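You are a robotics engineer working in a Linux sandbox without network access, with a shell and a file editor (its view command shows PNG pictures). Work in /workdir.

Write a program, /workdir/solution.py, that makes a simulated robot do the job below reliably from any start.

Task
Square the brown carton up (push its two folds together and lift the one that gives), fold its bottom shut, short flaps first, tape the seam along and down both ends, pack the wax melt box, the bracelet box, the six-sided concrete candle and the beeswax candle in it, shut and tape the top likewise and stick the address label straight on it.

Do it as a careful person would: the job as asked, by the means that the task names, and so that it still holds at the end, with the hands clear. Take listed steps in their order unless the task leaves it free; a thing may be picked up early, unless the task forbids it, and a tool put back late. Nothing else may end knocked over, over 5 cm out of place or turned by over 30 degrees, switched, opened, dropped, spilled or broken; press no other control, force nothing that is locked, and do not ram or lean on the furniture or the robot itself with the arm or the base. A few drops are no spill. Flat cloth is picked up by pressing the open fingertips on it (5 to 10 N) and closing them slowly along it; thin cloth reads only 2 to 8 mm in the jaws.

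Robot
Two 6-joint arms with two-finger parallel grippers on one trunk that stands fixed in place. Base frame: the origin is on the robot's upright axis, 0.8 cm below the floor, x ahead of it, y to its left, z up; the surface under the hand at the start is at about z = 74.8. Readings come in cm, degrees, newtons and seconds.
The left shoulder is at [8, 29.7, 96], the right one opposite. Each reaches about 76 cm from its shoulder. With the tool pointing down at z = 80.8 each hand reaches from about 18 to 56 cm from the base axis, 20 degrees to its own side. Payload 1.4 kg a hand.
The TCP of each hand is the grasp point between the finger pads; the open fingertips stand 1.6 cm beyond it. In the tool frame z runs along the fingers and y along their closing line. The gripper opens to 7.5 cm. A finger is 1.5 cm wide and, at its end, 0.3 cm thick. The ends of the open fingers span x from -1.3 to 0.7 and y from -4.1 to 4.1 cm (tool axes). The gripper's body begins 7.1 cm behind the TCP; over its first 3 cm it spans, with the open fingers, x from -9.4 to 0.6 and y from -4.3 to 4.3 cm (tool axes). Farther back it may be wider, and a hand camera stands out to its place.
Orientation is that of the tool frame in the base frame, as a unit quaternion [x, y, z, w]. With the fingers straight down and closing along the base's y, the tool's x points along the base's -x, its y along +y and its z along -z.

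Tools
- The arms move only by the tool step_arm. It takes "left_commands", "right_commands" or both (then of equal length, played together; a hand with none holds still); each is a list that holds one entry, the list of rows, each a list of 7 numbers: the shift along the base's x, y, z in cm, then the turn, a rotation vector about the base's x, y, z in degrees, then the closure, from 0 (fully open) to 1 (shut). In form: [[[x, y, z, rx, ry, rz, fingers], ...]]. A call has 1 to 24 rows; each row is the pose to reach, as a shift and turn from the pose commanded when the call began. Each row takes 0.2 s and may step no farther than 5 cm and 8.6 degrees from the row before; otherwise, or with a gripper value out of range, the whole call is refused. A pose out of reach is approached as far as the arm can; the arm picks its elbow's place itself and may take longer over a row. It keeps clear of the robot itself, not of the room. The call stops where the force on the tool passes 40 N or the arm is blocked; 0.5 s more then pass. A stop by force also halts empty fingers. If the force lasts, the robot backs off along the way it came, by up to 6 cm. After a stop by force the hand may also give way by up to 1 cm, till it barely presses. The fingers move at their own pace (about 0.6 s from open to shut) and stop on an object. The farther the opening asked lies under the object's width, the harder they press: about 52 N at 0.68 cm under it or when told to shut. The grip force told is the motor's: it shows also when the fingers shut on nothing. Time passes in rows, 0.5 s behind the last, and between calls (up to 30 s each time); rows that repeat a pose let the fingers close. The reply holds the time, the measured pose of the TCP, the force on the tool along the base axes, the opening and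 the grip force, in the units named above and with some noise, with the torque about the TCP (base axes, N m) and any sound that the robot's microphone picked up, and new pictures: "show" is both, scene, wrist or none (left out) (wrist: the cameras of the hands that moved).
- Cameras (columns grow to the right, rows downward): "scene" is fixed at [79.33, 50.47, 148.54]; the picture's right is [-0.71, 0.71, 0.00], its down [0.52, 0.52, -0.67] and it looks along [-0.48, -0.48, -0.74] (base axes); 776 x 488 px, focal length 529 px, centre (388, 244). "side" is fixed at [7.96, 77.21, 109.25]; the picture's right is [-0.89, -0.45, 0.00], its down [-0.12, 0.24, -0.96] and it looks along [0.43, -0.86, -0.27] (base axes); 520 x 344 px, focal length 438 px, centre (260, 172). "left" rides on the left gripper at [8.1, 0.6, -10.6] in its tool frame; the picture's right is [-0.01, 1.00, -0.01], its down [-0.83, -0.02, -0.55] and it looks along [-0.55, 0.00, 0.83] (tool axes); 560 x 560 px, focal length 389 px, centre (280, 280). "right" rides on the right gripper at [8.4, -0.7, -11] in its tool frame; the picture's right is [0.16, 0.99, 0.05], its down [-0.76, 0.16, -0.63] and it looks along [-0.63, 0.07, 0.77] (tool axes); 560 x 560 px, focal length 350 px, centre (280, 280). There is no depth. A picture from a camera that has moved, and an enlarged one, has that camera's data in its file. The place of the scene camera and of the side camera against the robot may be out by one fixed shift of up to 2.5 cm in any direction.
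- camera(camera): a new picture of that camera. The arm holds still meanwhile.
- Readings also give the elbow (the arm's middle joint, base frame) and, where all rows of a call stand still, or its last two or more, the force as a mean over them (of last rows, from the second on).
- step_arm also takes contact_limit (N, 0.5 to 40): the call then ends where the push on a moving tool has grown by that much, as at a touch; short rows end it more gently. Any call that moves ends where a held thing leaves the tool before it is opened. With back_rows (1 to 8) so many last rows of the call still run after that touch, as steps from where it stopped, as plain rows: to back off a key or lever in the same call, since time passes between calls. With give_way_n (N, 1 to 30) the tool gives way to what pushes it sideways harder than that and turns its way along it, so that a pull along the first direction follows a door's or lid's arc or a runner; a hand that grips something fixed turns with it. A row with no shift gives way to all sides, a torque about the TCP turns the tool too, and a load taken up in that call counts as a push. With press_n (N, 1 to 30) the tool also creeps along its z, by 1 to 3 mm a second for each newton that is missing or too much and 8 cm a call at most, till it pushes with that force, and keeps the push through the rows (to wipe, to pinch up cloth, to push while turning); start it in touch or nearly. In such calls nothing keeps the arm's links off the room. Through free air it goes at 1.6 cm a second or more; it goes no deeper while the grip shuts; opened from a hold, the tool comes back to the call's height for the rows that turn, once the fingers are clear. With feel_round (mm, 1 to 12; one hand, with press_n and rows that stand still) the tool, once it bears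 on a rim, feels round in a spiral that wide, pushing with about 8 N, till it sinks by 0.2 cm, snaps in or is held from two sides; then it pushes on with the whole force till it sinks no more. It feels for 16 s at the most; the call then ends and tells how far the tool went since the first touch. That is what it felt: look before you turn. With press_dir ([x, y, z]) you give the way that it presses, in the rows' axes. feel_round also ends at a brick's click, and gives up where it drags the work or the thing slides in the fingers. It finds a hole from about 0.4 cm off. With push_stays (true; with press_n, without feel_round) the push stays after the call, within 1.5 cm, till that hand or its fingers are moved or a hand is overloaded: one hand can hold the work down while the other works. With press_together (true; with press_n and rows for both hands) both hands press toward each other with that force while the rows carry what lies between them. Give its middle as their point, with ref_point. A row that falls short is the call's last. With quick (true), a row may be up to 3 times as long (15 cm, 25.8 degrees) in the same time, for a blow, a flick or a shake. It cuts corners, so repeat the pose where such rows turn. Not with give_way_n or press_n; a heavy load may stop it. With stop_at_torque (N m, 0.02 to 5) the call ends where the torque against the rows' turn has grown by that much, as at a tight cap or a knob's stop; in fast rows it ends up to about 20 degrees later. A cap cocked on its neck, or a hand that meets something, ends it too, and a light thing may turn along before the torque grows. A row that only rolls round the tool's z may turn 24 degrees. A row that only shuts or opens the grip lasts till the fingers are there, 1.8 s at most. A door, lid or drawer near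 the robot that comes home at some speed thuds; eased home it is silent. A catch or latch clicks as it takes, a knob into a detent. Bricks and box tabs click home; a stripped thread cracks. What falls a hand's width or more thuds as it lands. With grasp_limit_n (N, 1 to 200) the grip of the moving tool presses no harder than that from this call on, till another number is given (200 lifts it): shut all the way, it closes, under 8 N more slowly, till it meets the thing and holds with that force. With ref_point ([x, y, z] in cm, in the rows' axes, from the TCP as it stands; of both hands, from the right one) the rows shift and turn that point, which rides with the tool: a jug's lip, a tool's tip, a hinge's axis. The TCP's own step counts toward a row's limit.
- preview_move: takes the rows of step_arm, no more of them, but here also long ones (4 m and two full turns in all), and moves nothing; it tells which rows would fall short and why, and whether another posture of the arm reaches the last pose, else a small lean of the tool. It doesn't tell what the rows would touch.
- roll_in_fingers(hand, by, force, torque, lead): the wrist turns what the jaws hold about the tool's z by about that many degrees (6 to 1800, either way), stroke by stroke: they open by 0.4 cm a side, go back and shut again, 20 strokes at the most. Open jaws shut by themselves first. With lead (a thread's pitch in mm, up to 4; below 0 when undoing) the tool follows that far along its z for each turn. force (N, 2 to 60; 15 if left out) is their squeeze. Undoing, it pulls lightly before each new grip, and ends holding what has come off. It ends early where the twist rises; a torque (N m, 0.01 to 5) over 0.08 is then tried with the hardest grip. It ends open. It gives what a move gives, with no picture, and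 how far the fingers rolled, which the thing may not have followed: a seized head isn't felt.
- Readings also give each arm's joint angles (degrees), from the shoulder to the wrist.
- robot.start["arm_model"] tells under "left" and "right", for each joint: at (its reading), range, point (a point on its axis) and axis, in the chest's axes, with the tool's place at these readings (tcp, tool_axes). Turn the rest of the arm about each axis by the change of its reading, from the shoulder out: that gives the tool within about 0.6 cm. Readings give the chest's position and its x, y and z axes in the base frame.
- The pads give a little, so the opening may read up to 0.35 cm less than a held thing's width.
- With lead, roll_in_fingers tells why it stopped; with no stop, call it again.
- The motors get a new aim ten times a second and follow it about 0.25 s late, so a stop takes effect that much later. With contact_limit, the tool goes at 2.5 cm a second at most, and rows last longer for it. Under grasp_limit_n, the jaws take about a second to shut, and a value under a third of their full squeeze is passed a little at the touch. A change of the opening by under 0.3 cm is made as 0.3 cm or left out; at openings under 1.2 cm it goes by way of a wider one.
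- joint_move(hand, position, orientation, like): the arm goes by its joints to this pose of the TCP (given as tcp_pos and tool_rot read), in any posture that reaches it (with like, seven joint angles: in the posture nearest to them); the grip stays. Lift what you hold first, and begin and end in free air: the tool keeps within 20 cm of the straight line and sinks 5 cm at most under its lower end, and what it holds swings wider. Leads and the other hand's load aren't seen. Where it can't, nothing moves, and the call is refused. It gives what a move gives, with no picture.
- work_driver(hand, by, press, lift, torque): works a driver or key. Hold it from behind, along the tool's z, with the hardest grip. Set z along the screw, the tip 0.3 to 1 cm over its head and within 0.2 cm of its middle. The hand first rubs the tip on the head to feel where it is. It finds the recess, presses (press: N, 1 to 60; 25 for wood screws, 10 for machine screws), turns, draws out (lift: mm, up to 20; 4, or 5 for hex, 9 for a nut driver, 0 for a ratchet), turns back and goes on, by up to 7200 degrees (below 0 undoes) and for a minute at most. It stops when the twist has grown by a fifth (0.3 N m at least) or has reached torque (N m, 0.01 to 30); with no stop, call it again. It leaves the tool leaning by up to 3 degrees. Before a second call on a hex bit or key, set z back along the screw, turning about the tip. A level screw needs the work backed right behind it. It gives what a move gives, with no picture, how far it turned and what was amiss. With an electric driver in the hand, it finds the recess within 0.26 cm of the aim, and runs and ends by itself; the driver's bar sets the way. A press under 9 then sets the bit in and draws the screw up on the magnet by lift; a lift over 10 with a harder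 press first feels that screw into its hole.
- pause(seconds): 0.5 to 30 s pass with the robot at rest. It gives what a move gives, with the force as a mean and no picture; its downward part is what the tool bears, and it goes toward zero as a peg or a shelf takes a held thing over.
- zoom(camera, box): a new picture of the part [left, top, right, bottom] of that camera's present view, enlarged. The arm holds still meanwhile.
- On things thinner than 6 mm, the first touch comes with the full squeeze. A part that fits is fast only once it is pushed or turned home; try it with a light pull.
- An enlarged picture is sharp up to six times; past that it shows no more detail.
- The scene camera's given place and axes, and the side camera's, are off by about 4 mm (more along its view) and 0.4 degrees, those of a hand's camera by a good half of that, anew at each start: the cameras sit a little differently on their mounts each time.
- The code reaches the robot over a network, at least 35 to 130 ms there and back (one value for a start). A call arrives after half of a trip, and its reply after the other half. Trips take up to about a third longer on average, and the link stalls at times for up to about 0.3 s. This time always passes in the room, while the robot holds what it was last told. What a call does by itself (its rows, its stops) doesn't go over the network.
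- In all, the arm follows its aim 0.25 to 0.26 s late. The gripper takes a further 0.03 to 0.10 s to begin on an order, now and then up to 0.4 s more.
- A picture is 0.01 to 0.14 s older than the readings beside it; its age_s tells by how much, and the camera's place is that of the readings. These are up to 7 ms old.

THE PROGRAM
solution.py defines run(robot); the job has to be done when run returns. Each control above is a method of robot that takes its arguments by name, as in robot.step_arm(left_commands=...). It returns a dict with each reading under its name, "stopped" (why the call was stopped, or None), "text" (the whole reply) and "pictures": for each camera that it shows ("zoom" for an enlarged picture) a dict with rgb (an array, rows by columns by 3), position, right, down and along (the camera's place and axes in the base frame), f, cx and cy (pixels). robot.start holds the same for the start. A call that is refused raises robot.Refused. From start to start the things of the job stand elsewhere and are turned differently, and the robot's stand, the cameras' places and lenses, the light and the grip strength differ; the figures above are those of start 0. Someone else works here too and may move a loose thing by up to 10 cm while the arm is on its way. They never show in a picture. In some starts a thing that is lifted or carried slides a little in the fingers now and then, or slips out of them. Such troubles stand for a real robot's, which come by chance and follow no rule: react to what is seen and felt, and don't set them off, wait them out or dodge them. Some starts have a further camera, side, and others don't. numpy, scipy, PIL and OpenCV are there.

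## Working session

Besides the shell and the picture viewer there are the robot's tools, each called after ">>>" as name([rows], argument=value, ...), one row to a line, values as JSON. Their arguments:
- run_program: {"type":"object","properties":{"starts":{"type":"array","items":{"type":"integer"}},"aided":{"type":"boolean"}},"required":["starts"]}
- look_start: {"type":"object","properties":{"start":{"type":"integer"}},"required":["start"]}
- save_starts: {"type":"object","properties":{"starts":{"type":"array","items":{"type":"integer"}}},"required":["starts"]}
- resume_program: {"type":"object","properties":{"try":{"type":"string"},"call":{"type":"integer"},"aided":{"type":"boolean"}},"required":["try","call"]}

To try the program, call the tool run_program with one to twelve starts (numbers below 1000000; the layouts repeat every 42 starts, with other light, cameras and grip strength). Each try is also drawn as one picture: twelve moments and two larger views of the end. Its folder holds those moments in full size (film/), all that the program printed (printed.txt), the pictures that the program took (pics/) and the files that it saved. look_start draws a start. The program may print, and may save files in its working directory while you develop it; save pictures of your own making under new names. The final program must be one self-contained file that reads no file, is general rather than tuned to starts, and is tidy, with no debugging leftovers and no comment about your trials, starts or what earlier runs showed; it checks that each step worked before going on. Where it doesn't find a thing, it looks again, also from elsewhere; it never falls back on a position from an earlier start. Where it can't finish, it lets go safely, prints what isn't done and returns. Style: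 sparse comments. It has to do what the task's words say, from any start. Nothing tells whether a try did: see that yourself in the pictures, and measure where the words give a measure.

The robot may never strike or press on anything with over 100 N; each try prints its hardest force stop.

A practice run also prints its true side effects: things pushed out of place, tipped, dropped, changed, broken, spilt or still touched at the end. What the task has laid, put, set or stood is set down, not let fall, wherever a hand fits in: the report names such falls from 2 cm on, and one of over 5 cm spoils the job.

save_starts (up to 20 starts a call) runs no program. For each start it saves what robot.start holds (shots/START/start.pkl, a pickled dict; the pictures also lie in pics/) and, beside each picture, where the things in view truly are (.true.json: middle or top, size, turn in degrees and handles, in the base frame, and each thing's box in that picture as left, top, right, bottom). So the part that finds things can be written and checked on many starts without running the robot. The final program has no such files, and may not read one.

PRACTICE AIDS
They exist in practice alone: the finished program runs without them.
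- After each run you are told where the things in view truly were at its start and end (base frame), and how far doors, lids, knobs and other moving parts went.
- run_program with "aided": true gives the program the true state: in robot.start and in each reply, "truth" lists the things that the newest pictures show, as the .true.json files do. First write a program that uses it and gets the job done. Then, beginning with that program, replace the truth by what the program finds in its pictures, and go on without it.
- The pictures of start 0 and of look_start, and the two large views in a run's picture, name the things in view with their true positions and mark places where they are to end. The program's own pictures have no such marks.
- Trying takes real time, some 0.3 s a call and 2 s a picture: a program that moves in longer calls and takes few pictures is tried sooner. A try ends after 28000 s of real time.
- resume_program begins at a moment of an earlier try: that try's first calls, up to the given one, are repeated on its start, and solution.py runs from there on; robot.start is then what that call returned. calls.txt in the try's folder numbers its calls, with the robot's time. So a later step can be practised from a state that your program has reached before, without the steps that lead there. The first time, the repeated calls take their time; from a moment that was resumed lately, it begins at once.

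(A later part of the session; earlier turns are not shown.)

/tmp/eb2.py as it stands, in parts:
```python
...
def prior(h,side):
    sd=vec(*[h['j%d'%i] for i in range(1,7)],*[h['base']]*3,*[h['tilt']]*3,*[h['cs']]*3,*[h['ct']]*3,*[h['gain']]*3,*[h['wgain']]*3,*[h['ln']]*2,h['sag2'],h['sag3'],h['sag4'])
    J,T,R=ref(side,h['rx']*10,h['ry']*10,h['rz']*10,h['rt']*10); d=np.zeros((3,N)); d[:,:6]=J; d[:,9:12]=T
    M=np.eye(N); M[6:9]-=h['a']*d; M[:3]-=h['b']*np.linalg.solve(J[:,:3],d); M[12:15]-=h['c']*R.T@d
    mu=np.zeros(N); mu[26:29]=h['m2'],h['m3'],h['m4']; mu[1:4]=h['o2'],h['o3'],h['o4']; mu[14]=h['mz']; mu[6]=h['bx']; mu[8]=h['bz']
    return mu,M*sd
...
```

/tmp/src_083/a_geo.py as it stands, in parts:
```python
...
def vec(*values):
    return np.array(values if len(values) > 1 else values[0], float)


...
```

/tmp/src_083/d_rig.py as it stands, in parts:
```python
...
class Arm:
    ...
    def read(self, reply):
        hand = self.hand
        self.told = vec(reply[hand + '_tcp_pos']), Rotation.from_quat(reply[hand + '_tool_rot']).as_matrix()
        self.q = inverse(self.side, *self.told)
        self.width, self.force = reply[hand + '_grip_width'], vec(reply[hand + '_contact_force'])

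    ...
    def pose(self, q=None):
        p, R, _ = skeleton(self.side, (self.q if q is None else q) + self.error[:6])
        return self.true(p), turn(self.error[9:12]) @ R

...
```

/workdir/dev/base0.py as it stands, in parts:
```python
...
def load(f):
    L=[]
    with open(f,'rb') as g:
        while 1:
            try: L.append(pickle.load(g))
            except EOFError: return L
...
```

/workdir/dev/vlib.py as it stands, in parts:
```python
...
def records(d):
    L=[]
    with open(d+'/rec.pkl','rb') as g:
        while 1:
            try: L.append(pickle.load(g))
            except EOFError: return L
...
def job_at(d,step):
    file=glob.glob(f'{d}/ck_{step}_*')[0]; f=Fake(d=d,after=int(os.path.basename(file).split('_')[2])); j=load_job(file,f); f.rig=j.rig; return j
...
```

```bash
cd /workdir; cat > /tmp/eb3.py <<'E'
__name__='x'
exec(open('/tmp/eb2.py').read())
h=pickle.load(open('/tmp/h_A.pkl','rb'))
for name,side,J,y,Q in data:
    if (name,side) in [('076_start44', -1), ('081_start64', 1), ('081_start63', 1), ('083_start27', -1), ('083_start87', -1)]:
      for hh in (h,{**h,'j4':10,'wgain':5},{**h,'j4':10,'base':2}):
        mu,M=prior(hh,side); A=J@M; n=np.tile(vec(h['nl'],h['nl'],h['nz'],h['nr'],h['nr'],h['nrz']),len(y)//6); C=A@A.T+np.diag(n**2)
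        u=A.T@np.linalg.solve(C,y-J@mu); e=mu+M@u; r=((y-J@e)/n).reshape(-1,6)
        print(name,side,'|u|2 %.0f |r|2'%(u@u),(r**2).sum(1).round(),e[:18].round(1),e[21:24].round(1))
      if name.endswith('27'): print(vec(Q).round())
d='/workdir/runs/083_start27'; j=job_at(d,7); a=j.right
print(a.error)
for n,tool,k,x in records(d):
    if 'right_tcp_pos' in x: a.read(x)
    g=[t for t in x.get('truth',[]) if t['name']=='red tape gun']
    if g and 2.1<a.width<2.3 and tool=='step_arm' and (n<268 or n in(274,280,283,287,297,300,303) or n>630):
        g=g[0]; p,R=a.pose(); print(n,a.q.round(),((g['centre']-p)@R).round(1),((g['handles'][0]-p)@R).round(1),R[2].round(1))
E
python3 /tmp/eb3.py
```

```text
076_start44 -1 |u|2 7 |r|2 [15.  9.  4.  9.  9. 93.] [-0.  -0.7 -0.1 -0.2 -0.1 -2.6  0.1  0.  -0.1  0.4  0.1 -0.   0.1 -0.1 -0.2  0.1 -0.  -0. ] [ 0. -0. -0.]
076_start44 -1 |u|2 9 |r|2 [13.  8.  3.  9.  9. 91.] [ 0.  -0.5 -0.  -0.1 -0.2 -2.6  0.2 -0.  -0.1  0.5 -0.   0.   0.1 -0.1 -0.2  0.1  0.   0. ] [ 0.  -0.5 -0.3]
076_start44 -1 |u|2 5 |r|2 [14.  9.  5.  9. 10. 91.] [ 0.1 -0.8 -0.1 -0.  -0.2 -2.4  0.3 -0.  -0.2  0.2  0.1  0.1  0.1 -0.1 -0.3  0.1 -0.  -0. ] [ 0. -0. -0.]
081_start63 1 |u|2 16 |r|2 [ 7. 34. 13.  2.  2. 26.] [-0.1 -0.8 -0.  -2.1  1.7 -3.7 -0.5 -0.7  0.3 -0.1  0.7  0.1 -0.2  0.2 -0.1  0.   0.   0. ] [-0. -0.  0.]
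081_start63 1 |u|2 12 |r|2 [ 8. 24. 13.  4.  2. 25.] [-0.1 -0.5 -0.  -1.9  1.6 -3.9 -0.5 -0.8  0.3 -0.4  0.4  0.2 -0.2  0.2  0.  -0.   0.1 -0. ] [-0.2 -1.3 -0. ]
081_start63 1 |u|2 14 |r|2 [ 8. 34. 14.  2.  2. 24.] [-0.1 -0.7 -0.  -2.1  1.7 -3.8 -0.5 -0.8  0.2 -0.2  0.7  0.1 -0.2  0.2 -0.2  0.  -0.   0. ] [ 0. -0.  0.]
081_start64 1 |u|2 33 |r|2 [47. 21.  5.  7. 18.  6.] [-0.2 -0.4  0.1  3.9 -0.5 -1.   1.7 -0.4 -0.8  0.8 -0.9  0.3 -0.1 -0.3  0.2  0.2 -0.2  0.1] [0. 0. 0.]
081_start64 1 |u|2 31 |r|2 [45. 21.  3.  7. 19.  6.] [-0.2 -0.4  0.1  3.9 -0.5 -1.   1.7 -0.4 -0.8  0.8 -0.8  0.3 -0.2 -0.4  0.2  0.2 -0.2  0.1] [0.1 0.1 0.3]
081_start64 1 |u|2 28 |r|2 [40. 20.  5.  3. 22.  3.] [-0.2 -0.5  0.1  3.6 -0.5 -1.1  1.4 -0.2 -0.3  1.  -0.7  0.3 -0.2 -0.3  0.5  0.2 -0.2  0. ] [-0.  0.  0.]
083_start27 -1 |u|2 38 |r|2 [ 1.  8. 16. 14.  6. 11.] [ 0.2 -0.9 -0.1 10.7 -2.5 -1.5  4.6 -0.6 -1.1 -0.3  0.4  0.2  0.1 -0.   0.2 -0.1 -0.1 -0. ] [ 0. -0. -0.]
083_start27 -1 |u|2 12 |r|2 [ 1.  6. 13.  7.  5.  9.] [ 0.1 -0.6  0.1 10.8 -2.7 -1.6  4.8 -0.6 -1.2  0.  -0.1  0.2  0.2 -0.   0.3 -0.   0.  -0. ] [ 0.4 -1.7 -0.1]
083_start27 -1 |u|2 13 |r|2 [ 1. 10. 14. 13.  7.  6.] [-0.1 -0.6 -0.1 10.4 -2.3 -2.   4.2 -0.5 -1.   0.   0.6 -0.1  0.2  0.   0.3  0.  -0.  -0. ] [ 0. -0. -0.]
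[[ 10.  10.  96.  65.  57.  40.]
 [ 55.  -0. 122.  33. 115. -59.]
 [ 69.  45.  74.  65. 136. -89.]
 [ 48.  42.  62.  71. 105.  76.]
 [ 32.  -5. 136.  13.  80. 108.]
 [-10.   4. 137.  22.  30. 100.]]
083_start87 -1 |u|2 18 |r|2 [ 3.  3.  4.  2. 11.  2.] [-0.2  0.1  0.1 -0.9 -2.4 -0.5  0.  -0.3  0.2 -0.5 -0.3 -0.3  0.4 -0.1 -0.1  0.  -0.2 -0. ] [-0.  0. -0.]
083_start87 -1 |u|2 17 |r|2 [3. 2. 4. 3. 9. 2.] [-0.2  0.2  0.  -0.9 -2.4 -0.5  0.  -0.3  0.3 -0.5 -0.3 -0.3  0.4 -0.1 -0.1  0.  -0.2 -0. ] [-0.3 -0.  -0.2]
083_start87 -1 |u|2 15 |r|2 [ 2.  2.  5.  1. 11.  1.] [-0.1 -0.   0.1 -1.  -2.4 -0.4  0.  -0.4  0.5 -0.7 -0.2 -0.2  0.4 -0.1  0.  -0.  -0.1  0. ] [-0. -0. -0.]
[ 0.13 -0.21  0.05 10.47 -2.46 -2.02  4.29 -0.57 -1.06 -0.11  0.43  0.06  0.15  0.02  0.3   0.03 -0.02 -0.03]
94 [ -9.  12. 142.   6.  89. -15.] [-5.4  1.6  1. ] [ 3.8  0.1 -0.7] [-0.2  0.  -1. ]
95 [ -9.   2. 136.  22.  89. -15.] [-5.4  1.6  1.3] [ 3.8 -0.  -0.4] [-0.2  0.  -1. ]
96 [-32. -10. 124.  51. 101.  73.] [-5.8  1.3  1.4] [ 3.4 -0.3 -0.2] [-0.2  0.  -1. ]
97 [-34.   0. 140.  26. 101.  73.] [-5.9  1.3  1.2] [ 3.3 -0.3 -0.3] [-0.2  0.  -1. ]
100 [-35.   9. 144.  12. 101.  72.] [-5.8  1.4  1.2] [ 3.4 -0.3 -0.4] [-0.2  0.  -1. ]
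257 [ -9.  16. 145.  14. 134. 101.] [-5.3  1.   4.1] [ 1.6 -0.7 -2.3] [-0.7  0.  -0.7]
258 [ -9.   4. 141.  30. 134. 101.] [-4.9  1.2  4.3] [ 2.  -0.5 -2.1] [-0.7 -0.  -0.7]
259 [  3.  14.  65.  50.  66. 106.] [-5.   1.   3.3] [ 2.1 -0.7 -2.9] [ 0.5  0.5 -0.7]
260 [16. 40. 49. 47. 33. 68.] [-2.8  0.6  3.7] [ 4.3 -1.  -2.3] [ 0.4  0.8 -0.4]
264 [16. 40. 49. 47. 33. 67.] [-2.8  0.6  3.8] [ 4.3 -0.9 -2.3] [ 0.4  0.8 -0.4]
265 [21. 37. 59. 35. 40. 83.] [-3.5  0.4  3.8] [ 3.5 -1.2 -2.4] [ 0.5  0.7 -0.5]
266 [22. 43. 49. 41. 45. 91.] [-3.4 -0.   3.5] [ 3.7 -1.6 -2.5] [ 0.6  0.6 -0.5]
267 [22. 43. 48. 42. 45. 91.] [-3.4 -0.   3.5] [ 3.7 -1.7 -2.5] [ 0.6  0.6 -0.5]
274 [15. 38. 51. 63. 31. 62.] [-2.5  0.7  4.3] [ 4.3 -1.1 -2. ] [ 0.6  0.7 -0.5]
280 [ 6. 12. 91. 58. 27. 46.] [-3.9  1.8  4.2] [ 3.  -0.3 -2.1] [ 0.5  0.7 -0.4]
283 [ -5.  -2. 113.  64.  23.  19.] [-4.7  1.9  4.2] [ 2.2 -0.1 -2.2] [ 0.4  0.9 -0.3]
287 [ -9.  -4. 119.  71.  21.   5.] [-4.6  1.7  4.3] [ 2.2 -0.2 -2. ] [ 0.3  0.9 -0.3]
297 [  0. -19. 102.  75.  36.  54.] [-4.6  1.7  4.2] [ 2.1 -0.1 -2.3] [ 0.5  0.6 -0.5]
300 [ -8.   5. 141.  30. 134. 101.] [-4.6  1.4  4.3] [ 2.  -0.3 -2.4] [-0.7 -0.  -0.7]
303 [ -8.  17. 144.  16. 136. 102.] [-5.   0.9  4.2] [ 1.7 -0.7 -2.4] [-0.7 -0.  -0.7]
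642 [-35.   9. 145.  12. 102.  73.] [-5.5  1.4  0.9] [ 3.6 -0.2 -0.7] [-0.2 -0.  -1. ]
643 [-35.  -2. 139.  28. 101.  73.] [-5.5  1.3  1.2] [ 3.8 -0.4 -0.6] [-0.2  0.  -1. ]
644 [-10.  -9. 123.  44.  90. -15.] [-5.1  1.5  1.1] [ 4.2 -0.  -0.7] [-0.2 -0.  -1. ]
645 [ -9.   3. 136.  20.  90. -15.] [-5.1  1.6  1. ] [ 4.1 -0.1 -0.8] [-0.2 -0.  -1. ]
648 [ -9.  11. 142.   6.  89. -16.] [-4.9  1.7  0.8] [ 4.3  0.1 -1. ] [-0.2 -0.  -1. ]
```

```bash
cd /workdir; ls; wc -l src/*.py; cat src/h_tape.py
```

```text
__pycache__
dev
pics
runs
shots
solution.py
src
start0
tools_m.py
view
   148 src/a_geo.py
   273 src/b_vis.py
   102 src/c_models.py
   331 src/d_rig.py
   254 src/e_survey.py
   262 src/f_goods.py
   468 src/g_carton.py
   195 src/h_tape.py
   247 src/i_pack.py
   102 src/y_run.py
  2382 total


# ---------------------------------------------------------------- taping and turning over

END = LONG / 2 + BOARD + ROLLER_RADIUS
# Roller along the seam and above the top, the gun's pitch, push outward and downward, the gun's yaw.
TAPE_START = ((END + 2.5, 3, 37), (END + 2.5, -1.2, 45, 0, 0, -8), (END + 1.8, -4.8, 55, 0, 0, -14))
TAPE_FAR_END = ((END + .5, -5, 58, -7, 0, -15), (END + .4, -3.2, 57, -7, 0, -13), (END + .3, -1.5, 55, -7, 0, -9))
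TAPE_FAR_EDGE = ((END, .1, 52, -7, -1, -6), (END - .4, 1.1, 49, -6, 0, -3), (END - 1.8, 1.4, 46, -4.5, 3))
TAPE_TOP = tuple((x, ROLLER_RADIUS - .3, pitch, -pull, 6) for x, pitch, pull in (
    (8.6, 45, 3.5), (8.6, 45, 1), (5.5, 44, 4.5), (2, 43, 4.5), (-2, 40, 4.5), (-5.5, 35, 4.5), (-9, 31, 4.5), (-9, 31, 1)))
TAPE_NEAR_EDGE = ((-10.3, .9, 30, -3, 4), (-END, .6, 30, -2, 1), (-END - .1, -.4, 30))
TAPE_NEAR_END = ((-END + .3, -.8, 30, 6, 1), (-END + .3, -2.6, 29, 7.5, 2), (-END + .3, -4.5, 28, 7.5, 3))
TAPE_CUT = ((-END + .6, -4.5, 40, 7.5, 2), (-END + .8, -4.5, 50, 7, 2), (-END + .4, -4.5, 58, 6, 3))
TAPE_OFF = ((-15.5, -5, 52),)
PIVOT = vec(-3.5, 0, 1.6 - TALL / 2)


def roll_tape(grasp, top, stages):
    """Aims for the gun's roller on the lengthwise carton."""
    def aim(x, z, pitch, outward=0, down=0, yaw=0):
        G = spin(yaw) @ turn(pitch * Y) @ turn(90 * X)
        return Aim(vec(x, 0, top + z), G @ grasp.R, None, vec(outward, 0, -down), PAD + (ROLLER - grasp.point) @ grasp.R)

    return [aim(*stage) for stage in stages]


class Taper(Folder):
    def taping_site(self, rim):
        sites = self.sites(np.arange(42, 54), np.arange(-7, 4), range(18, 40, 3))
        counter = span_short_flaps(rim, 0, 1.5, 0) if rim < TALL + 2 else back_wall(rim, 2.5)
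        stages = TAPE_START + TAPE_NEAR_EDGE + TAPE_NEAR_END + TAPE_OFF
        aims = {self.left: [push_left_flap(rim, -2, .5), counter, push_left_flap(rim, 5.6, 0, 0, 25)],
                self.right: [pinch_right_flap(rim), push_right_flap(rim, .4, 4.8), hold_right_flap(rim, -4, 1),
                             *roll_tape(grasp_on(self.gun, self.gun.tilt, 0), rim, stages)]}
        cost = norm((sites - vec(47, -2, self.level, 28)) / vec(10, 10, 1, 20), axis=1)
        return self.choose_site(sites, cost, .85 * FOOTPRINT, aims, [self.gun])

    def take_gun(self):
        gun, site = self.gun, self.carton.x
        self.sounds = []
        grasp, = self.pick(gun, lambda: [grasp_on(gun, gun.tilt, 0)])
        self.go(self.right, site, roll_tape(grasp, rim_height(site) + BOARD, TAPE_START)[0], .7)
        gun.grasp = self.in_hand(gun, grasp)

    def run_tape(self):
        """Up the far end, along the seam and down the near end, while the left hand holds the carton."""
        rig, gun, grasp, left, right = self.rig, self.gun, self.gun.grasp, self.left, self.right
        site, rim = self.carton.x, rim_height(self.carton.x)
        hold, track = partial(push_left_flap, rim + .1), site[:4].copy()

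        def roll(stages, face=ZERO, speed=.6):
            """Keeps to the seam, and takes the face that the roller presses on to be where it is felt."""
            rig.heard = ''
            for aim in roll_tape(grasp, rim + BOARD, stages):
                self.play(track, {right: [aim]}, speed, swing=3)
                S = spin(site[3])
                off = (right.point(aim.by) - site[:3]) @ S - aim.point
                shift = (track - site[:4])[:3] @ S * (1 - face) + .8 * off * face - .6 * off * Y
                track[:3] = site[:3] + S @ np.clip(shift, -1.2, 1.2)
                log('roller', *roller_state(self, grasp), shift.round(1))
            return rig.heard

        roll(TAPE_START, speed=1)
        self.play(self.seat, {left: [hold(-2.4, -.5, 18, ahead=2, roll=28)]})
        self.sounds.append(roll(TAPE_FAR_END, X))
        track[:3] -= .6 * toward(site[3] + 90)
        roll(TAPE_FAR_EDGE)
        roll(TAPE_TOP[:2], Z)
        self.play(self.seat, {left: [hold(-2.4, .6, 2, roll=28), hold(-1, 1.5, roll=28)]}, 1.5)
        self.play(site, {left: [hold(5.6, 1.5, 0, 60, -1), hold(5.6, 0, 12, 60, -1)]}, 1.5)
        self.sounds.append(roll(TAPE_TOP[2:], Z))
        self.play(site, {left: [hold(5.6, 1.5, 0, 60, -1), hold(5.6, 1.5, 0, 25, 0), hold(5.6, -.3, 15, 25, 0)]})
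        roll(TAPE_NEAR_EDGE)
        self.sounds.append(roll(TAPE_NEAR_END, X).partition('snap')[0])
        roll(TAPE_CUT)
        roll(TAPE_OFF, speed=1.5)
        self.play(site, {left: [hold(5.6, 2, 0, 25, 0), hold(13, 6, 0, 25, 0)]}, 2)
        self.put(gun, gun.x[:4], grasp)
        log('sounds', self.sounds)

    def tape_has_run(self):
        return sum('rip' in heard and 'snap' not in heard for heard in self.sounds) == 3

    def seam_is_covered(self):
        carton, self.taped = self.carton, True
        carton.x[LEFT_FLAP:FAR_FLAP + 1] = 90
        top = rim_height(carton.x) + BOARD
        strip = partial(upright, [cuboid(-LONG / 2 - BOARD, LONG / 2 + BOARD, -2.4, 2.4, top, top + .01)])
        with suppress(Failed):
            views = self.watch(*self.rig.arms)
            found = fit(strip, carton.x[:4], (1, 1, 0, 3), views)
            log('strip', found.evidence, (found.x[:3] - carton.x[:3]) @ spin(carton.x[3]), found.x[3] - carton.x[3])
            if found.evidence > .35 and norm(found.x[:3] - carton.x[:3]) < 1.8:
                return True
        self.taped = False
        return False

    def tape(self):
        if not self.tape_has_run():
            self.run_tape()
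        if not self.tape_has_run():
            raise Failed('the tape did not run off in one piece')
        if not self.seam_is_covered():
            raise Failed('the tape does not cover the seam')

    def prepare_to_tape_again(self):
        if not (self.sounds and self.seam_is_covered()):
            self.watch(*self.rig.arms)
            self.fold_long_flaps()
        elif self.tape_has_run():
            return
        else:
            self.seat = self.carton.x
            self.go(self.left, self.seat, push_left_flap(rim_height(self.seat), -2.4, 2, roll=28))
        self.take_gun()

    def put_gun_back(self):
        """As near to where it lay at first as the carton allows."""
        def distance(sites):
            return norm(wrap(sites - self.gun_home) / vec(3, 3, 1, 20), axis=-1)

        self.rig.stand_by(self.left)
        if distance(self.gun.x[:4]) > 1:
            sites = self.gun_home + np.stack(grid(range(-12, 13), range(-20, 5), [0], range(-30, 31, 10)), -1)
            room = self.room_for(self.gun, sites, dots(self.neighbours(self.gun)) * (X + Y))
            self.shift(self.gun, sites, np.sqrt(distance(sites)) + 3 * lack(room, 1.5))
        self.rig.stand_by(self.right)

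    def side_grip(self, arm, stages):
        """The closed fingers against a long wall. Only their very ends have grip, so they lean but little."""
        azimuth, dip, roll = grid(range(-44, 45, 4), range(0, 25, 4), range(0, 360, 20))
        z = toward(azimuth - 90 * arm.side) * cos(dip)[:, None] - np.outer(sin(dip), Z)
        R = frame(z, np.cross(z, Z)) @ spin(roll)

        def aims(R):
            return [seen_from_base(site, Aim(vec(x, arm.side * (SHORT / 2 + BOARD + out), height),
                                             R @ spin(twist - arm.side * pitch), 1, -arm.side * push * Y))
                    for site, x, height, twist, pitch, out, push in stages]

        lean = norm(arm.side * R[:, 1, :2] + (.05, 0), axis=1)
        best, flaw = self.rig.choose({arm: postures(arm, np.zeros(4), aims(R))}, 15 * np.maximum(lean, .12) ** 2, 2,
                                     opening=0, shape=self.obstacles(self.carton), alone=True)
        log('side', flaw, azimuth[best], dip[best], arm.side * R[best, 1], margin(postures(arm, np.zeros(4), aims(R[best]))).min().round())
        return aims(R[best])

    def carry_by_walls(self, place, legs):
        """Between both hands' fingertips, through legs of stages: site, place along it, height, twist and pitch."""
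        carton, arms, squeeze = self.carton, self.rig.arms, (8, 11, 6, 13)[self.rig.attempt]
        first, last = (carton.x[:4].copy(), place[0], place[2], 0, legs[0][0][-1]), legs[-1][-1]
        legs = [[(*first, 1.5, 0), (*first, 0, 0), (*first, 0, squeeze)],
                *([(*stage, 0, squeeze) for stage in leg] for leg in legs), [(*last, 0, 0), (*last, 3.5, 0)]]
        paths, slacks = {arm: self.side_grip(arm, sum(legs, [(*first, 3.5, 0)])) for arm in arms}, []
        for arm in arms:
            self.go(arm, np.zeros(4), paths[arm].pop(0))

        def snug(aim):
            return aim._replace(point=aim.point + aim.force / squeeze * sum(slacks[:1]) / 2)

        for leg in legs:
            if slacks and slacks[-1] > slacks[0] + .8:
                raise Failed('the carton has slipped from the fingertips')
            self.play(np.zeros(4), {arm: [snug(path.pop(0)) for _ in leg] for arm, path in paths.items()}, .7, rest=3)
            slacks.append(SHORT + 2 * BOARD - norm(self.left.point() - self.right.point()))
            log('slack', slacks[-1].round(2))
        carton.x[:4] = last[0]

    def swing_over(self):
        """Lifts the carton near its open end; twisting the hands against each other lets it swing round."""
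        carton, goal = self.carton, vec(43, 0, self.level, 4)
        if carton.x[4] < 0:
            raise Failed('the carton has rolled the wrong way')
        goal[0] += max(0, 1.5 - self.inset(upright([FOOTPRINT], goal)[0]).min())
        if norm((carton.x[:4] - goal) / vec(5, 4, 9, 7)) > 1:
            middle = tumbled(ZERO, carton.x[4])
            self.carry_by_walls(middle, [[(site, 0, middle[2], 0, 0) for site in np.linspace(carton.x[:4], goal, 4)[1:]]])
        self.carry_by_walls(tumbled(PIVOT, carton.x[4]), [
            [(goal, PIVOT[0], 20, twist, -12) for twist in (0, *(10, -10) * 4, 0)],
            [(goal, *place, 0, 20) for place in ((-8.5, 19.5), (-8.5, 18), (-4, 16.8), (1, 15.3))],
            [(goal, *place, 0, 20) for place in ((4, 13), (4.5, 8.9))]])
        carton.x[4] = 180

    def watch_tumbling(self):
        self.watch_angle(0, self.carton.x[4:], (-90, 0, 90, 180))

    def turn_over(self):
        carton = self.carton
        if carton.model is standing_carton:
            carton.model, carton.x, self.taped = tumbling_carton, np.r_[carton.x[:4], 0], False
        if carton.x[4] != 180:
            self.swing_over()
            self.watch_tumbling()
        if carton.x[4] != 180:
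            raise Failed('the carton does not swing over')
        carton.model, carton.x = standing_carton, np.r_[carton.x[:4], 90, 0, 0, 0, 0, 90]
```

```bash
cd /workdir; cat src/d_rig.py; cat dev/h.py; cat dev/b.sh
```

```text
# ---------------------------------------------------------------- the robot

# How far the truth may lie from the readings: joint zeros, TCP shift, base tilt, camera shift, camera turn.
ARM_ERROR = vec(.6, .6, .8, 3.2, 2.2, 3., .3, .3, .3, .4, .4, .4, .25, .25, .4, .25, .25, .25)
SCENE_ERROR = vec(1.4, 1.4, 1.4, .4, .4, .4)
VIEW_SPREAD = vec(.15, .15, .15, .3, .3, .3)
LEANS = np.stack(grid(*[range(-18, 19, 3)] * 3), -1)
Order = namedtuple('Order', 'p R grip')


def lack(value, wanted):
    """A cost that is 0 where the value is ample and 3 where it is nil."""
    return 3 * np.maximum(0, 1 - value / wanted) ** 2


def told_place(picture):
    return vec(picture['position']), np.column_stack([picture[key] for key in ('right', 'down', 'along')])


def row_named(text):
    return int(re.search(r'row (\d+)', text)[1])


class Arm:
    """Translates between true poses on one side and readings and orders on the other."""

    def __init__(self, hand, start):
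        self.hand, self.side = hand, 1 if hand == 'left' else -1
        self.error = 0 * ARM_ERROR
        self.read(start)
        p, R = self.told
        self.order, self.adrift, self.idle = Order(p, R, 0), False, False
        eye, axes = told_place(start['pictures'][hand])
        self.mount = (eye - p) @ R, R.T @ axes
        self.let_go()

    def read(self, reply):
        hand = self.hand
        self.told = vec(reply[hand + '_tcp_pos']), Rotation.from_quat(reply[hand + '_tool_rot']).as_matrix()
        self.q = inverse(self.side, *self.told)
        self.width, self.force = reply[hand + '_grip_width'], vec(reply[hand + '_contact_force'])

    def carry(self, shape, weight=0.):
        p, R = self.pose()
        self.load, self.weight = (corners(shape) - p) @ R, weight

    def let_go(self):
        self.load, self.weight = np.zeros((0, 3)), 0.

    def assume(self, error):
        """The TCP's shift is that in the middle of the work space, which fixes the shift of the base."""
        middle = vec(43, 27 * self.side, 92)
        self.error = error.copy()
        self.error[6:9] += middle + error[6:9] - self.point(ZERO, inverse(self.side, middle, frame(-Z, Y)))

    def true(self, points):
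        return (points - shoulder(self.side)) @ turn(-self.error[9:12]) + shoulder(self.side) + self.error[6:9]

    def pose(self, q=None):
        p, R, _ = skeleton(self.side, (self.q if q is None else q) + self.error[:6])
        return self.true(p), turn(self.error[9:12]) @ R

    def point(self, by=TIP, q=None):
        p, R = self.pose(q)
        return p + R @ by

    def camera(self, q=None):
        p, R = self.pose(q)
        offset, axes = twisted(self.mount, self.error[12:])
        return p + R @ offset, R @ axes

    def joints(self, point, R, by=TIP):
        """The joint readings at which the tool's point `by` truly is at the given point."""
        tilt, base = turn(self.error[9:12]), shoulder(self.side)
        return inverse(self.side, (point - R @ by - base - self.error[6:9]) @ tilt + base, tilt.T @ R) - self.error[:6]

    def at(self, q, grip=None):
        return Order(*skeleton(self.side, np.clip(q, JOINT_LOW - 3.5, JOINT_HIGH + 3.5))[:2], grip)

    def to(self, point, R, grip=None, force=ZERO, by=TIP):
        """The order under which the soft joints bear the load and push with the force at that pose."""
        q = self.joints(point, R, by)
        if margin(q) < -2:
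            options = self.joints(point, turn(LEANS) @ R, by)
            q = options[np.argmin(norm(LEANS, axis=1) - 5 * np.minimum(margin(options), -2))]
        nudged = q + np.degrees(1e-4) * np.eye(6)
        torque = (self.point(by, nudged) - self.point(by, q)) @ force
        if self.weight:
            middle = self.load.mean(0)
            torque += (self.point(middle, nudged) - self.point(middle, q))[:, 2] * self.weight
        return self.at(q + 1e4 * torque / JOINT_STIFFNESS, grip)

    def shifted(self, shift, grip=None):
        return Order(self.order.p + shift, self.order.R, grip)

    def balls(self, q=None, opening=None):
        """Spheres that cover the sagging load, the hand and the arm; the last six are the upper arm."""
        p, R, (motor, knuckle, elbow, root) = skeleton(self.side, (self.q if q is None else q) + self.error[:6])
        local = np.vstack([np.insert(self.load, 3, self.weight / 2, 1), hand_balls(self.width if opening is None else opening)])
        links = [motor, *np.linspace(knuckle, elbow, 7), *np.linspace(elbow, root, 7)[1:]]
        centres = np.concatenate([p[..., None, :] + local[:, :3] @ np.swapaxes(R, -1, -2), np.stack(links, -2)], -2)
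        return self.true(centres), np.r_[local[:, 3], [4.4] * len(links)]

    def distance(self, centres, radii):
        """From one set of spheres, or from each of many."""
        own, sizes = self.balls()
        gaps = np.full(centres.shape[:-1], 99.)
        near = ((centres > own.min(0) - 16) & (centres < own.max(0) + 16)).all(-1)
        gaps[near] = (cdist(centres[near], own) - sizes).min(1)
        return (gaps - radii).min(-1)


class Rig:
    """Moves both arms clear of the obstacles and takes pictures."""

    BODY = [cuboid(-20, 16.3, -42, 42, 60, 89.3), column(-3, 0, 6, 89, 170, 6)]
    WALLS = [cuboid(-60, 90, 78, 99, 60, 170), cuboid(-60, 90, -99, -78, 60, 170)]

    def __init__(self, robot, obstacles):
        self.robot, self.obstacles = robot, obstacles
        self.left, self.right = self.arms = [Arm(hand, robot.start) for hand in ('left', 'right')]
        self.scene_picture, self.scene_error = robot.start['pictures']['scene'], 0 * SCENE_ERROR
        self.random, self.attempt, self.heard = np.random.default_rng(0), 0, ''

    @property
    def troubles(self):
        return Failed, ValueError, self.robot.Refused

    def other(self, arm):
        return self.right if arm is self.left else self.left

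    def call(self, tool, **arguments):
        reply = getattr(self.robot, tool)(**arguments)
        for arm in self.arms:
            if arm.hand + '_tcp_pos' in reply:
                arm.read(reply)
        self.heard += str(reply.get('heard', ''))
        return reply

    def wait(self, seconds):
        self.call('pause', seconds=seconds)

    def move(self, paths, speed=3., swing=7., rest=1, **options):
        """Plays the arms' lists of orders together, at so many cm and degrees a row."""
        rows = {arm: [arm.order] for arm in paths}
        for arm in paths:
            arm.idle = False
        for goals in zip(*paths.values()):
            legs = [(own, own[-1], goal, turn_of(goal.R @ own[-1].R.T)) for own, goal in zip(rows.values(), goals)]
            count = 1 + int(max(max(norm(b.p - a.p) / speed, norm(w) / swing) for _, a, b, w in legs))
            for own, a, b, w in legs:
                own += [Order(a.p + f * (b.p - a.p), turn(f * w) @ a.R, a.grip if b.grip is None else b.grip)
                        for f in np.arange(1, count + 1) / count]
        rows = {arm: own[1:] + own[-1:] * rest for arm, own in rows.items()}
        shortfall = 0
        while any(rows.values()):
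            waiting = {arm: arm.told for arm in self.arms if arm not in rows}
            reply = self.call('step_arm', **options, **{
                arm.hand + '_commands': [[np.r_[p - arm.order.p, turn_of(R @ arm.order.R.T), grip].tolist()
                                          for p, R, grip in own[:24]]] for arm, own in rows.items()})
            stop, short, done = reply['stopped'], ''.join(reply[key] for key in reply if 'out of reach' in key), 24
            if stop and 'measured' in stop:
                for arm, told in waiting.items():
                    arm.order, arm.adrift = Order(*told, arm.order.grip), True
            if stop and 'left the tool' in stop and not any(len(arm.load) for arm in rows):
                for arm, own in rows.items():
                    arm.order, arm.adrift = Order(*arm.told, own[:24][-1].grip), True
                return self.move({arm: own[row_named(stop) - 1:] for arm, own in rows.items()}, speed, swing, 0, **options)
            if short and not stop:
                done, shortfall = row_named(short), shortfall + 1
                stop = short if shortfall > 3 else None
            for arm, own in rows.items():
                arm.order = Order(*arm.told, own[:24][-1].grip) if stop else own[:done][-1]
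                arm.adrift |= bool(stop or short) or 'press_n' in options
            if stop:
                raise Failed(stop)
            rows = {arm: own[done:] for arm, own in rows.items()}

    def grip(self, arm, closure, force=200):
        self.move({arm: [arm.shifted(ZERO, closure)]}, rest=0, grasp_limit_n=force)

    def gap(self, arm, q, opening=None, shape=None, alone=False):
        """Clearance of one or many postures from the obstacles and the other arm."""
        centres, radii = arm.balls(q, opening)
        shape = self.BODY + self.WALLS + (self.obstacles() if shape is None else shape)
        gap = clearance(centres[..., :-6, :], radii[:-6], shape)
        camera, upper_arm = centres[..., -15:-14, :], centres[..., -7:, :]
        gap = np.minimum(gap, norm(camera - upper_arm, axis=-1).min(-1) - 7)
        return gap if alone else np.minimum(gap, self.other(arm).distance(centres, radii) - 2)

    def make_way(self, arm, orders):
        """Takes the other hand away if it has only been looking and the orders lead near it."""
        other = self.other(arm)
        if other.idle and min(other.distance(*arm.balls(inverse(arm.side, *order[:2]))) for order in orders) < 7:
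            self.stand_by(other)

    def choose(self, series, cost, room=2.5, **options):
        """Index and flaw of the best of many series of postures: cheap, clear of things, off the joints' ends."""
        series = {arm: q.reshape(len(cost), -1, 6) for arm, q in series.items()}
        flaw = sum(lack(margin(q).min(1), 10) for q in series.values())
        cost = cost + self.random.uniform(0, self.attempt / 2, len(cost))
        best, total = None, np.inf
        for batch in np.array_split(np.argsort(cost + flaw), 1 + len(cost) // 60):
            if (cost + flaw)[batch[0]] >= total:
                break
            for arm, q in series.items():
                flaw[batch] += lack(self.gap(arm, q[batch], **options).min(1), room)
            k = batch[np.argmin((cost + flaw)[batch])]
            if (cost + flaw)[k] < total:
                best, total = k, (cost + flaw)[k]
        return best, flaw[best]

    def route(self, arm, start, goal, opening, count=8):
        """Postures from start to goal, by a roadmap whose links are checked as they are needed."""
        ends, weights = vec(start, goal), vec(1, 1, 1, .6, .6, .4)
        tight = self.gap(arm, ends, opening)

        def shortfall(q):
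            need = np.minimum((tight + .1 * cdist(q * weights, ends * weights)).min(1), 3) - .5
            return np.maximum(0, need - self.gap(arm, q, opening))

        p, R = arm.pose(ends)
        nodes = [arm.joints(p + up * Z - back * R[..., 2], R, ZERO) for up in (0, 5, 12) for back in (0, 5, 12)][1:]
        nodes += [middle + self.random.normal(0, size, (count, 6)) / weights
                  for middle in (start, goal, ends.mean(0)) for size in (8, 18, 35)]
        nodes = np.vstack(nodes)
        nodes = np.vstack([ends, nodes[(margin(nodes) > 3) & (shortfall(nodes) == 0)]])
        lengths = cdist(nodes * weights, nodes * weights)
        costs, lacks = lengths + 10, {}
        while True:
            before = shortest_path(costs, indices=1, return_predecessors=True)[1]
            way = [0]
            while way[-1] != 1:
                way.append(before[way[-1]])
            links = [tuple(sorted(link)) for link in zip(way, way[1:])]
            if all(link in lacks for link in links):
                break
            for i, j in set(links) - set(lacks):
                lacks[i, j] = shortfall(np.linspace(nodes[i], nodes[j], 3 + int(lengths[i, j] / 3))).max()
                costs[i, j] = costs[j, i] = costs[i, j] + 200 * lacks[i, j]
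        worst = max(lacks[link] for link in links)
        log(*['tight route', worst, tight, count] * int(worst > .7))
        if worst > .7 and count < 40:
            return self.route(arm, start, goal, opening, count + 16)
        if worst > 2.2:
            raise Failed(f'no free way for the {arm.hand} arm')
        return nodes[way]

    def travel(self, arm, order, pace=1.):
        """Takes the arm through free air to the order."""
        if arm.adrift:
            with suppress(self.robot.Refused):
                self.call('joint_move', hand=arm.hand, position=arm.order.p.tolist(),
                          orientation=Rotation.from_matrix(arm.order.R).as_quat().tolist())
                arm.adrift = False
        opening = arm.width if order.grip is None else max(arm.width, 7.5 * (1 - order.grip))
        way = self.route(arm, inverse(arm.side, *arm.order[:2]), inverse(arm.side, *order[:2]), opening)
        orders = []
        for a, b in zip(way, way[1:]):
            p, R, _ = skeleton(arm.side, np.linspace(a, b, 11))
            rate = max(norm(np.diff(p, axis=0), axis=1).max() / 4.4, norm(turn_of(R[1:] @ R[:-1].mT), axis=1).max() / 8)
            orders += [arm.at(q, order.grip) for q in np.linspace(a, b, 2 + int(10 * rate / pace))]
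        self.move({arm: orders[1:]}, 4.8, 8.4)

    def stand_by(self, arm):
        """Puts the hand up at its own side, out of the other one's way and of the scene camera's sight."""
        swing, eye = arm.side * np.arange(30, 91, 10), told_place(self.scene_picture)[0]
        q = arm.joints(shoulder(arm.side) + 25 * toward(swing) + 5 * Z, leaning(25, swing, swing))
        centres, radii = arm.balls(q, 7.5)
        sights = unit(np.stack(grid(range(32, 62, 6), range(-18, 22, 6), (76, 88)), -1) - eye)
        hiding = (norm(np.cross(sights[:, None, None], centres - eye), axis=-1) < radii + 1).any(-1).mean(0)
        order = arm.at(q[np.argmin(hiding + abs(swing) / 500)])
        if norm(order.p - arm.order.p) > 2:
            self.travel(arm, order)

    def masks(self, riding=None):
        result = []
        for arm in self.arms:
            centres, radii = (values[len(arm.load):] for values in arm.balls())
            result.append((centres, radii * 1.3 + .1 if arm is riding else radii + .6))
        return result

    def view(self, arm):
        picture = self.call('camera', camera=arm.hand)['pictures'][arm.hand]
        view, q = View(picture, arm.camera(), VIEW_SPREAD, self.masks(arm)), arm.q
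        view.locate = lambda: arm.camera(q)
        return view

    def scene(self, target, radius):
        """The scene camera's view of a ball round the target."""
        whole = self.scene_picture

        def locate():
            return twisted(told_place(whole), self.scene_error)

        d = (target - locate()[0]) @ locate()[1]
        size = vec(whole['rgb'].shape[1::-1])
        half = size / 2 * np.clip(2 * radius * whole['f'] / d[2] / size[1], .2, 1)
        middle = np.clip(size / 2 + whole['f'] * d[:2] / d[2], half, size - half)
        box = np.r_[middle - half, middle + half].round().astype(int).tolist()
        view = View(self.call('zoom', camera='scene', box=box)['pictures']['zoom'], locate(),
                    vec(.3, .3, .3, .05, .05, .05), self.masks())
        view.locate = locate
        return view

    def look(self, arm, target, distance=32., slope=55., bearing=None, unlike=()):
        """A hand camera's view of the target, from about that far, that steeply and along that bearing."""
        count = 4000
        far, steep = distance * self.random.uniform(.75, 1.5, count), slope + self.random.uniform(-25, 25, count)
        ahead = heading(target - shoulder(arm.side)) + self.random.normal(0, 70, count)
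        sight = toward(ahead) * cos(steep)[:, None] - np.outer(sin(steep), Z)
        eyes = target - far[:, None] * sight
        R = frame(sight, self.random.normal(size=(count, 3))) @ turn(-13 * X) @ arm.mount[1].T
        q = arm.joints(eyes, R, arm.mount[0])
        cost = norm(q - arm.q, axis=1) / 70 + (4 * np.log(far / distance)) ** 2 + ((steep - slope) / 20) ** 2
        if bearing is not None:
            cost += (wrap(ahead - bearing) / 35) ** 2
        for earlier in unlike:
            cost += 6 * np.exp(-norm(q - earlier, axis=1) / 70)
        centres, radii = self.other(arm).balls()
        along = np.clip(sight @ (target - centres).T, 8, far[:, None])
        beside = norm(target - centres - along[..., None] * sight[:, None], axis=2) - radii
        cost += np.maximum(0, 7 - beside.min(1)) / 2
        best, flaw = self.choose({arm: q}, cost, room=4)
        if flaw > 2:
            raise Failed(f'the {arm.hand} camera finds no viewpoint')
        self.travel(arm, arm.at(q[best]))
        arm.idle = True
        return self.view(arm)


# ================================================================ dev harness
import pickle, time, traceback, glob, os, sys
np.set_printoptions(precision=2, suppress=True, linewidth=220)
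cv2.setNumThreads(1)
DEV = dict(n=0, truth={}, seen={}, t=0.)
def log(*a):
    if not a: return
    with open('log.txt', 'a') as f: print(f"{DEV['n']} {DEV['t']:.0f}s", *a, file=f)
def flaps():
    T = DEV['truth']; o = ''
    g = lambda n: '%.0f' % T['brown carton ' + n]['now'] if DEV['seen'].get('brown carton ' + n) == DEV['n'] else '-'
    if DEV['seen'].get('brown carton') == DEV['n']: c = T['brown carton']; o = f"C{c['centre']} y{c['yaw']:.0f} t{c['tilt']} "
    return o + 'w' + '/'.join(g(s + ' wall') for s in ('left', 'back')) + ''.join(' ' + k[0].upper() + ','.join(g(f'{s} {k} flap') for s in ('left', 'right', 'front', 'back')) for k in ('bottom', 'top'))
def miss(thing, x):
    n = {'concrete candle': 'six-sided concrete candle', 'tape gun': 'red tape gun', 'label': 'address label', 'carton': 'brown carton'}.get(thing.name, thing.name)
    t = DEV['truth'].get(n)
    if not t: return ''
    old = '' if DEV['seen'][n] == DEV['n'] else '(old)'
    c = vec(t['centre']); mine = corners(thing.model(x)[:1]).mean(0) if hasattr(thing, 'nominal') else x[:3]
    if thing.name == 'carton': mine = min((thing.model(x)[k].mean((0, 1)) for k in (0, 6)), key=lambda m: norm(m - c))
    return f"ERR{old}{(mine - c).round(1)} {wrap(x[3] - t['yaw'], 30 if 'candle' in n else 90):.0f}" + (f" k{x[6] * thing.nominal[2] / t['size'][2]:.2f}" if hasattr(thing, 'nominal') else '')
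def roller_state(j, grasp):
    if not DEV['truth']: return ()
    x = j.carton.x; S = spin(x[3]); o = x[:3] + (rim_height(x) + BOARD) * Z; G = j.right.pose()[1] @ grasp.R.T
    g = DEV['truth']['red tape gun']; hv = vec(g['handles'][0]) - g['centre']; p = 191 - np.degrees(np.arctan2(hv[2], -np.hypot(*hv[:2])))
    true = g['centre'] + spin(g['yaw']) @ turn(p * Y) @ turn(90 * X) @ ROLLER
    c = DEV['truth']['brown carton']; yaw = x[3] + wrap(c['yaw'] - x[3], 180); T = spin(yaw); w = vec(c['centre'])
    oc = w - np.sign((w - x[:3]) @ S[:, 1]) * 7.675 * T[:, 1] + (TALL / 2 + BOARD) * Z
    return ((j.right.point(PAD + (ROLLER - grasp.point) @ grasp.R) - o) @ S).round(1), round(-np.degrees(np.arcsin(G[2, 0]))), 'true', ((true - oc) @ T).round(1), round(p), round(g['yaw'] - yaw), g['tilt'], 'f', push_estimate(j.right, PAD + (ROLLER - grasp.point) @ grasp.R, x[3])
def push_estimate(arm, by, yaw):
    nudged = arm.q + np.degrees(1e-4) * np.eye(6); J = (arm.point(by, nudged) - arm.point(by)) * 1e4
    tq = (inverse(arm.side, *arm.order[:2]) - arm.q) * JOINT_STIFFNESS
    if arm.weight: m = arm.load.mean(0); tq -= (arm.point(m, nudged) - arm.point(m))[:, 2] * 1e4 * arm.weight
    w = 1 / vec(150, 150, 150, 15, 15, 15)
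    return (np.linalg.lstsq(J * w[:, None], tq * w, rcond=None)[0] @ spin(yaw)).round().astype(int)
class Recorder:
    def __init__(s, robot): s.r, s.start, s.Refused = robot, robot.start, robot.Refused
    def __getattr__(s, tool):
        def call(**k):
            r = getattr(s.r, tool)(**k); DEV['n'] += 1; DEV['t'] = r.get('time_s', DEV['t'])
            for t in r.get('truth', []): DEV['truth'][t['name']] = t; DEV['seen'][t['name']] = DEV['n']
            slim = {**r, 'pictures': {c: {a: b for a, b in p.items() if a != 'rgb'} for c, p in r.get('pictures', {}).items()}}
            with open('rec.pkl', 'ab') as f: pickle.dump((DEV['n'], tool, k, slim), f)
            return r
        return call
_move = Rig.move
def logged_move(self, paths, *a, **k):
    fr = [f for f in traceback.extract_stack() if f.name not in ('logged_move', 'travel', 'grip', 'go', 'play')]
    where = f'{fr[-1].name}:{fr[-1].lineno}'; h = len(self.heard)
    try: _move(self, paths, *a, **k)
    except Failed as e: where += f' !!STOP {e}'; raise
    finally:
        (c1, r1), (c2, r2) = (arm.balls() for arm in self.arms); gap = (cdist(c1, c2) - r2 - r1[:, None]).min()
        log(' ', where, *[f"{arm.hand[0].upper()}{arm.point().round(1)} F{arm.force.round().astype(int)} w{arm.width:.2f} m{min(margin(inverse(arm.side, *o[:2])) for o in paths[arm]):.0f}" for arm in paths], f'gap{gap:.1f}' if gap < 3 else '', flaps(), self.heard[h:])
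Rig.move = logged_move
class Saver(pickle.Pickler):
    def persistent_id(s, o):
        if isinstance(o, Recorder): return 'robot'
        if callable(o) and globals().get(getattr(o, '__name__', '')) is o: return o.__name__
def load_job(file, robot):
    class Loader(pickle.Unpickler):
        def persistent_load(s, n): return robot if n == 'robot' else globals()[n]
    job, dev = Loader(open(file, 'rb')).load(); DEV.update(dev); job.rig.attempt = 0; job.carton.__class__ = Carton; [vars(a).setdefault('idle', False) for a in job.rig.arms]; return job
def run(robot):
    robot = Recorder(robot); first = 0; t0 = robot.start['time_s']
    if t0 > 1:
        for file in sorted(glob.glob('/workdir/runs/*/ck_*.pkl'), key=os.path.getmtime, reverse=True):
            _, k, n, t, x = os.path.basename(file)[:-4].split('_')
            if abs(float(t) - t0) < .3 and abs(float(x) - robot.start['left_tcp_pos'][0]) < .3: break
        else: raise SystemExit('no checkpoint at %s' % t0)
        job, first = load_job(file, robot), int(k)
    else: job = Job(robot); pickle.dump(robot.start, open('start.pkl', 'wb'))
    for k, (step, _) in list(enumerate(Job.STEPS))[first:LAST + 1]:
        log('==', k, step)
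        try: job.do(step) if hasattr(job, 'do') else getattr(job, step)()
        except Exception as e:
            log(traceback.format_exc()); print('FAILED', k, step, repr(e)[:200]); job.give_up(); break
        job.rig.wait(.5)
        Saver(open(f"ck_{k + 1}_{DEV['n']}_{DEV['t']:.2f}_{job.left.told[0][0]:.2f}.pkl", 'wb')).dump((job, DEV))
    import resource
    print('cpu %.0f s, %.0f MB' % (time.process_time(), resource.getrusage(0).ru_maxrss / 1e3))
#!/bin/bash
# b.sh LAST : dev build; b.sh final : clean build
cd /workdir; cat src/[a-z]_*.py > solution.py
if [ "$1" = final ]; then sed -i '/^ *log(.*)$/d' solution.py; else cat dev/h.py $2 >> solution.py; echo "LAST = ${1:-99}" >> solution.py; fi
python3 -m py_compile solution.py; python3 -m pyflakes solution.py 2>/dev/null | grep -v "imported but\|redefinition"; wc -l solution.py
```

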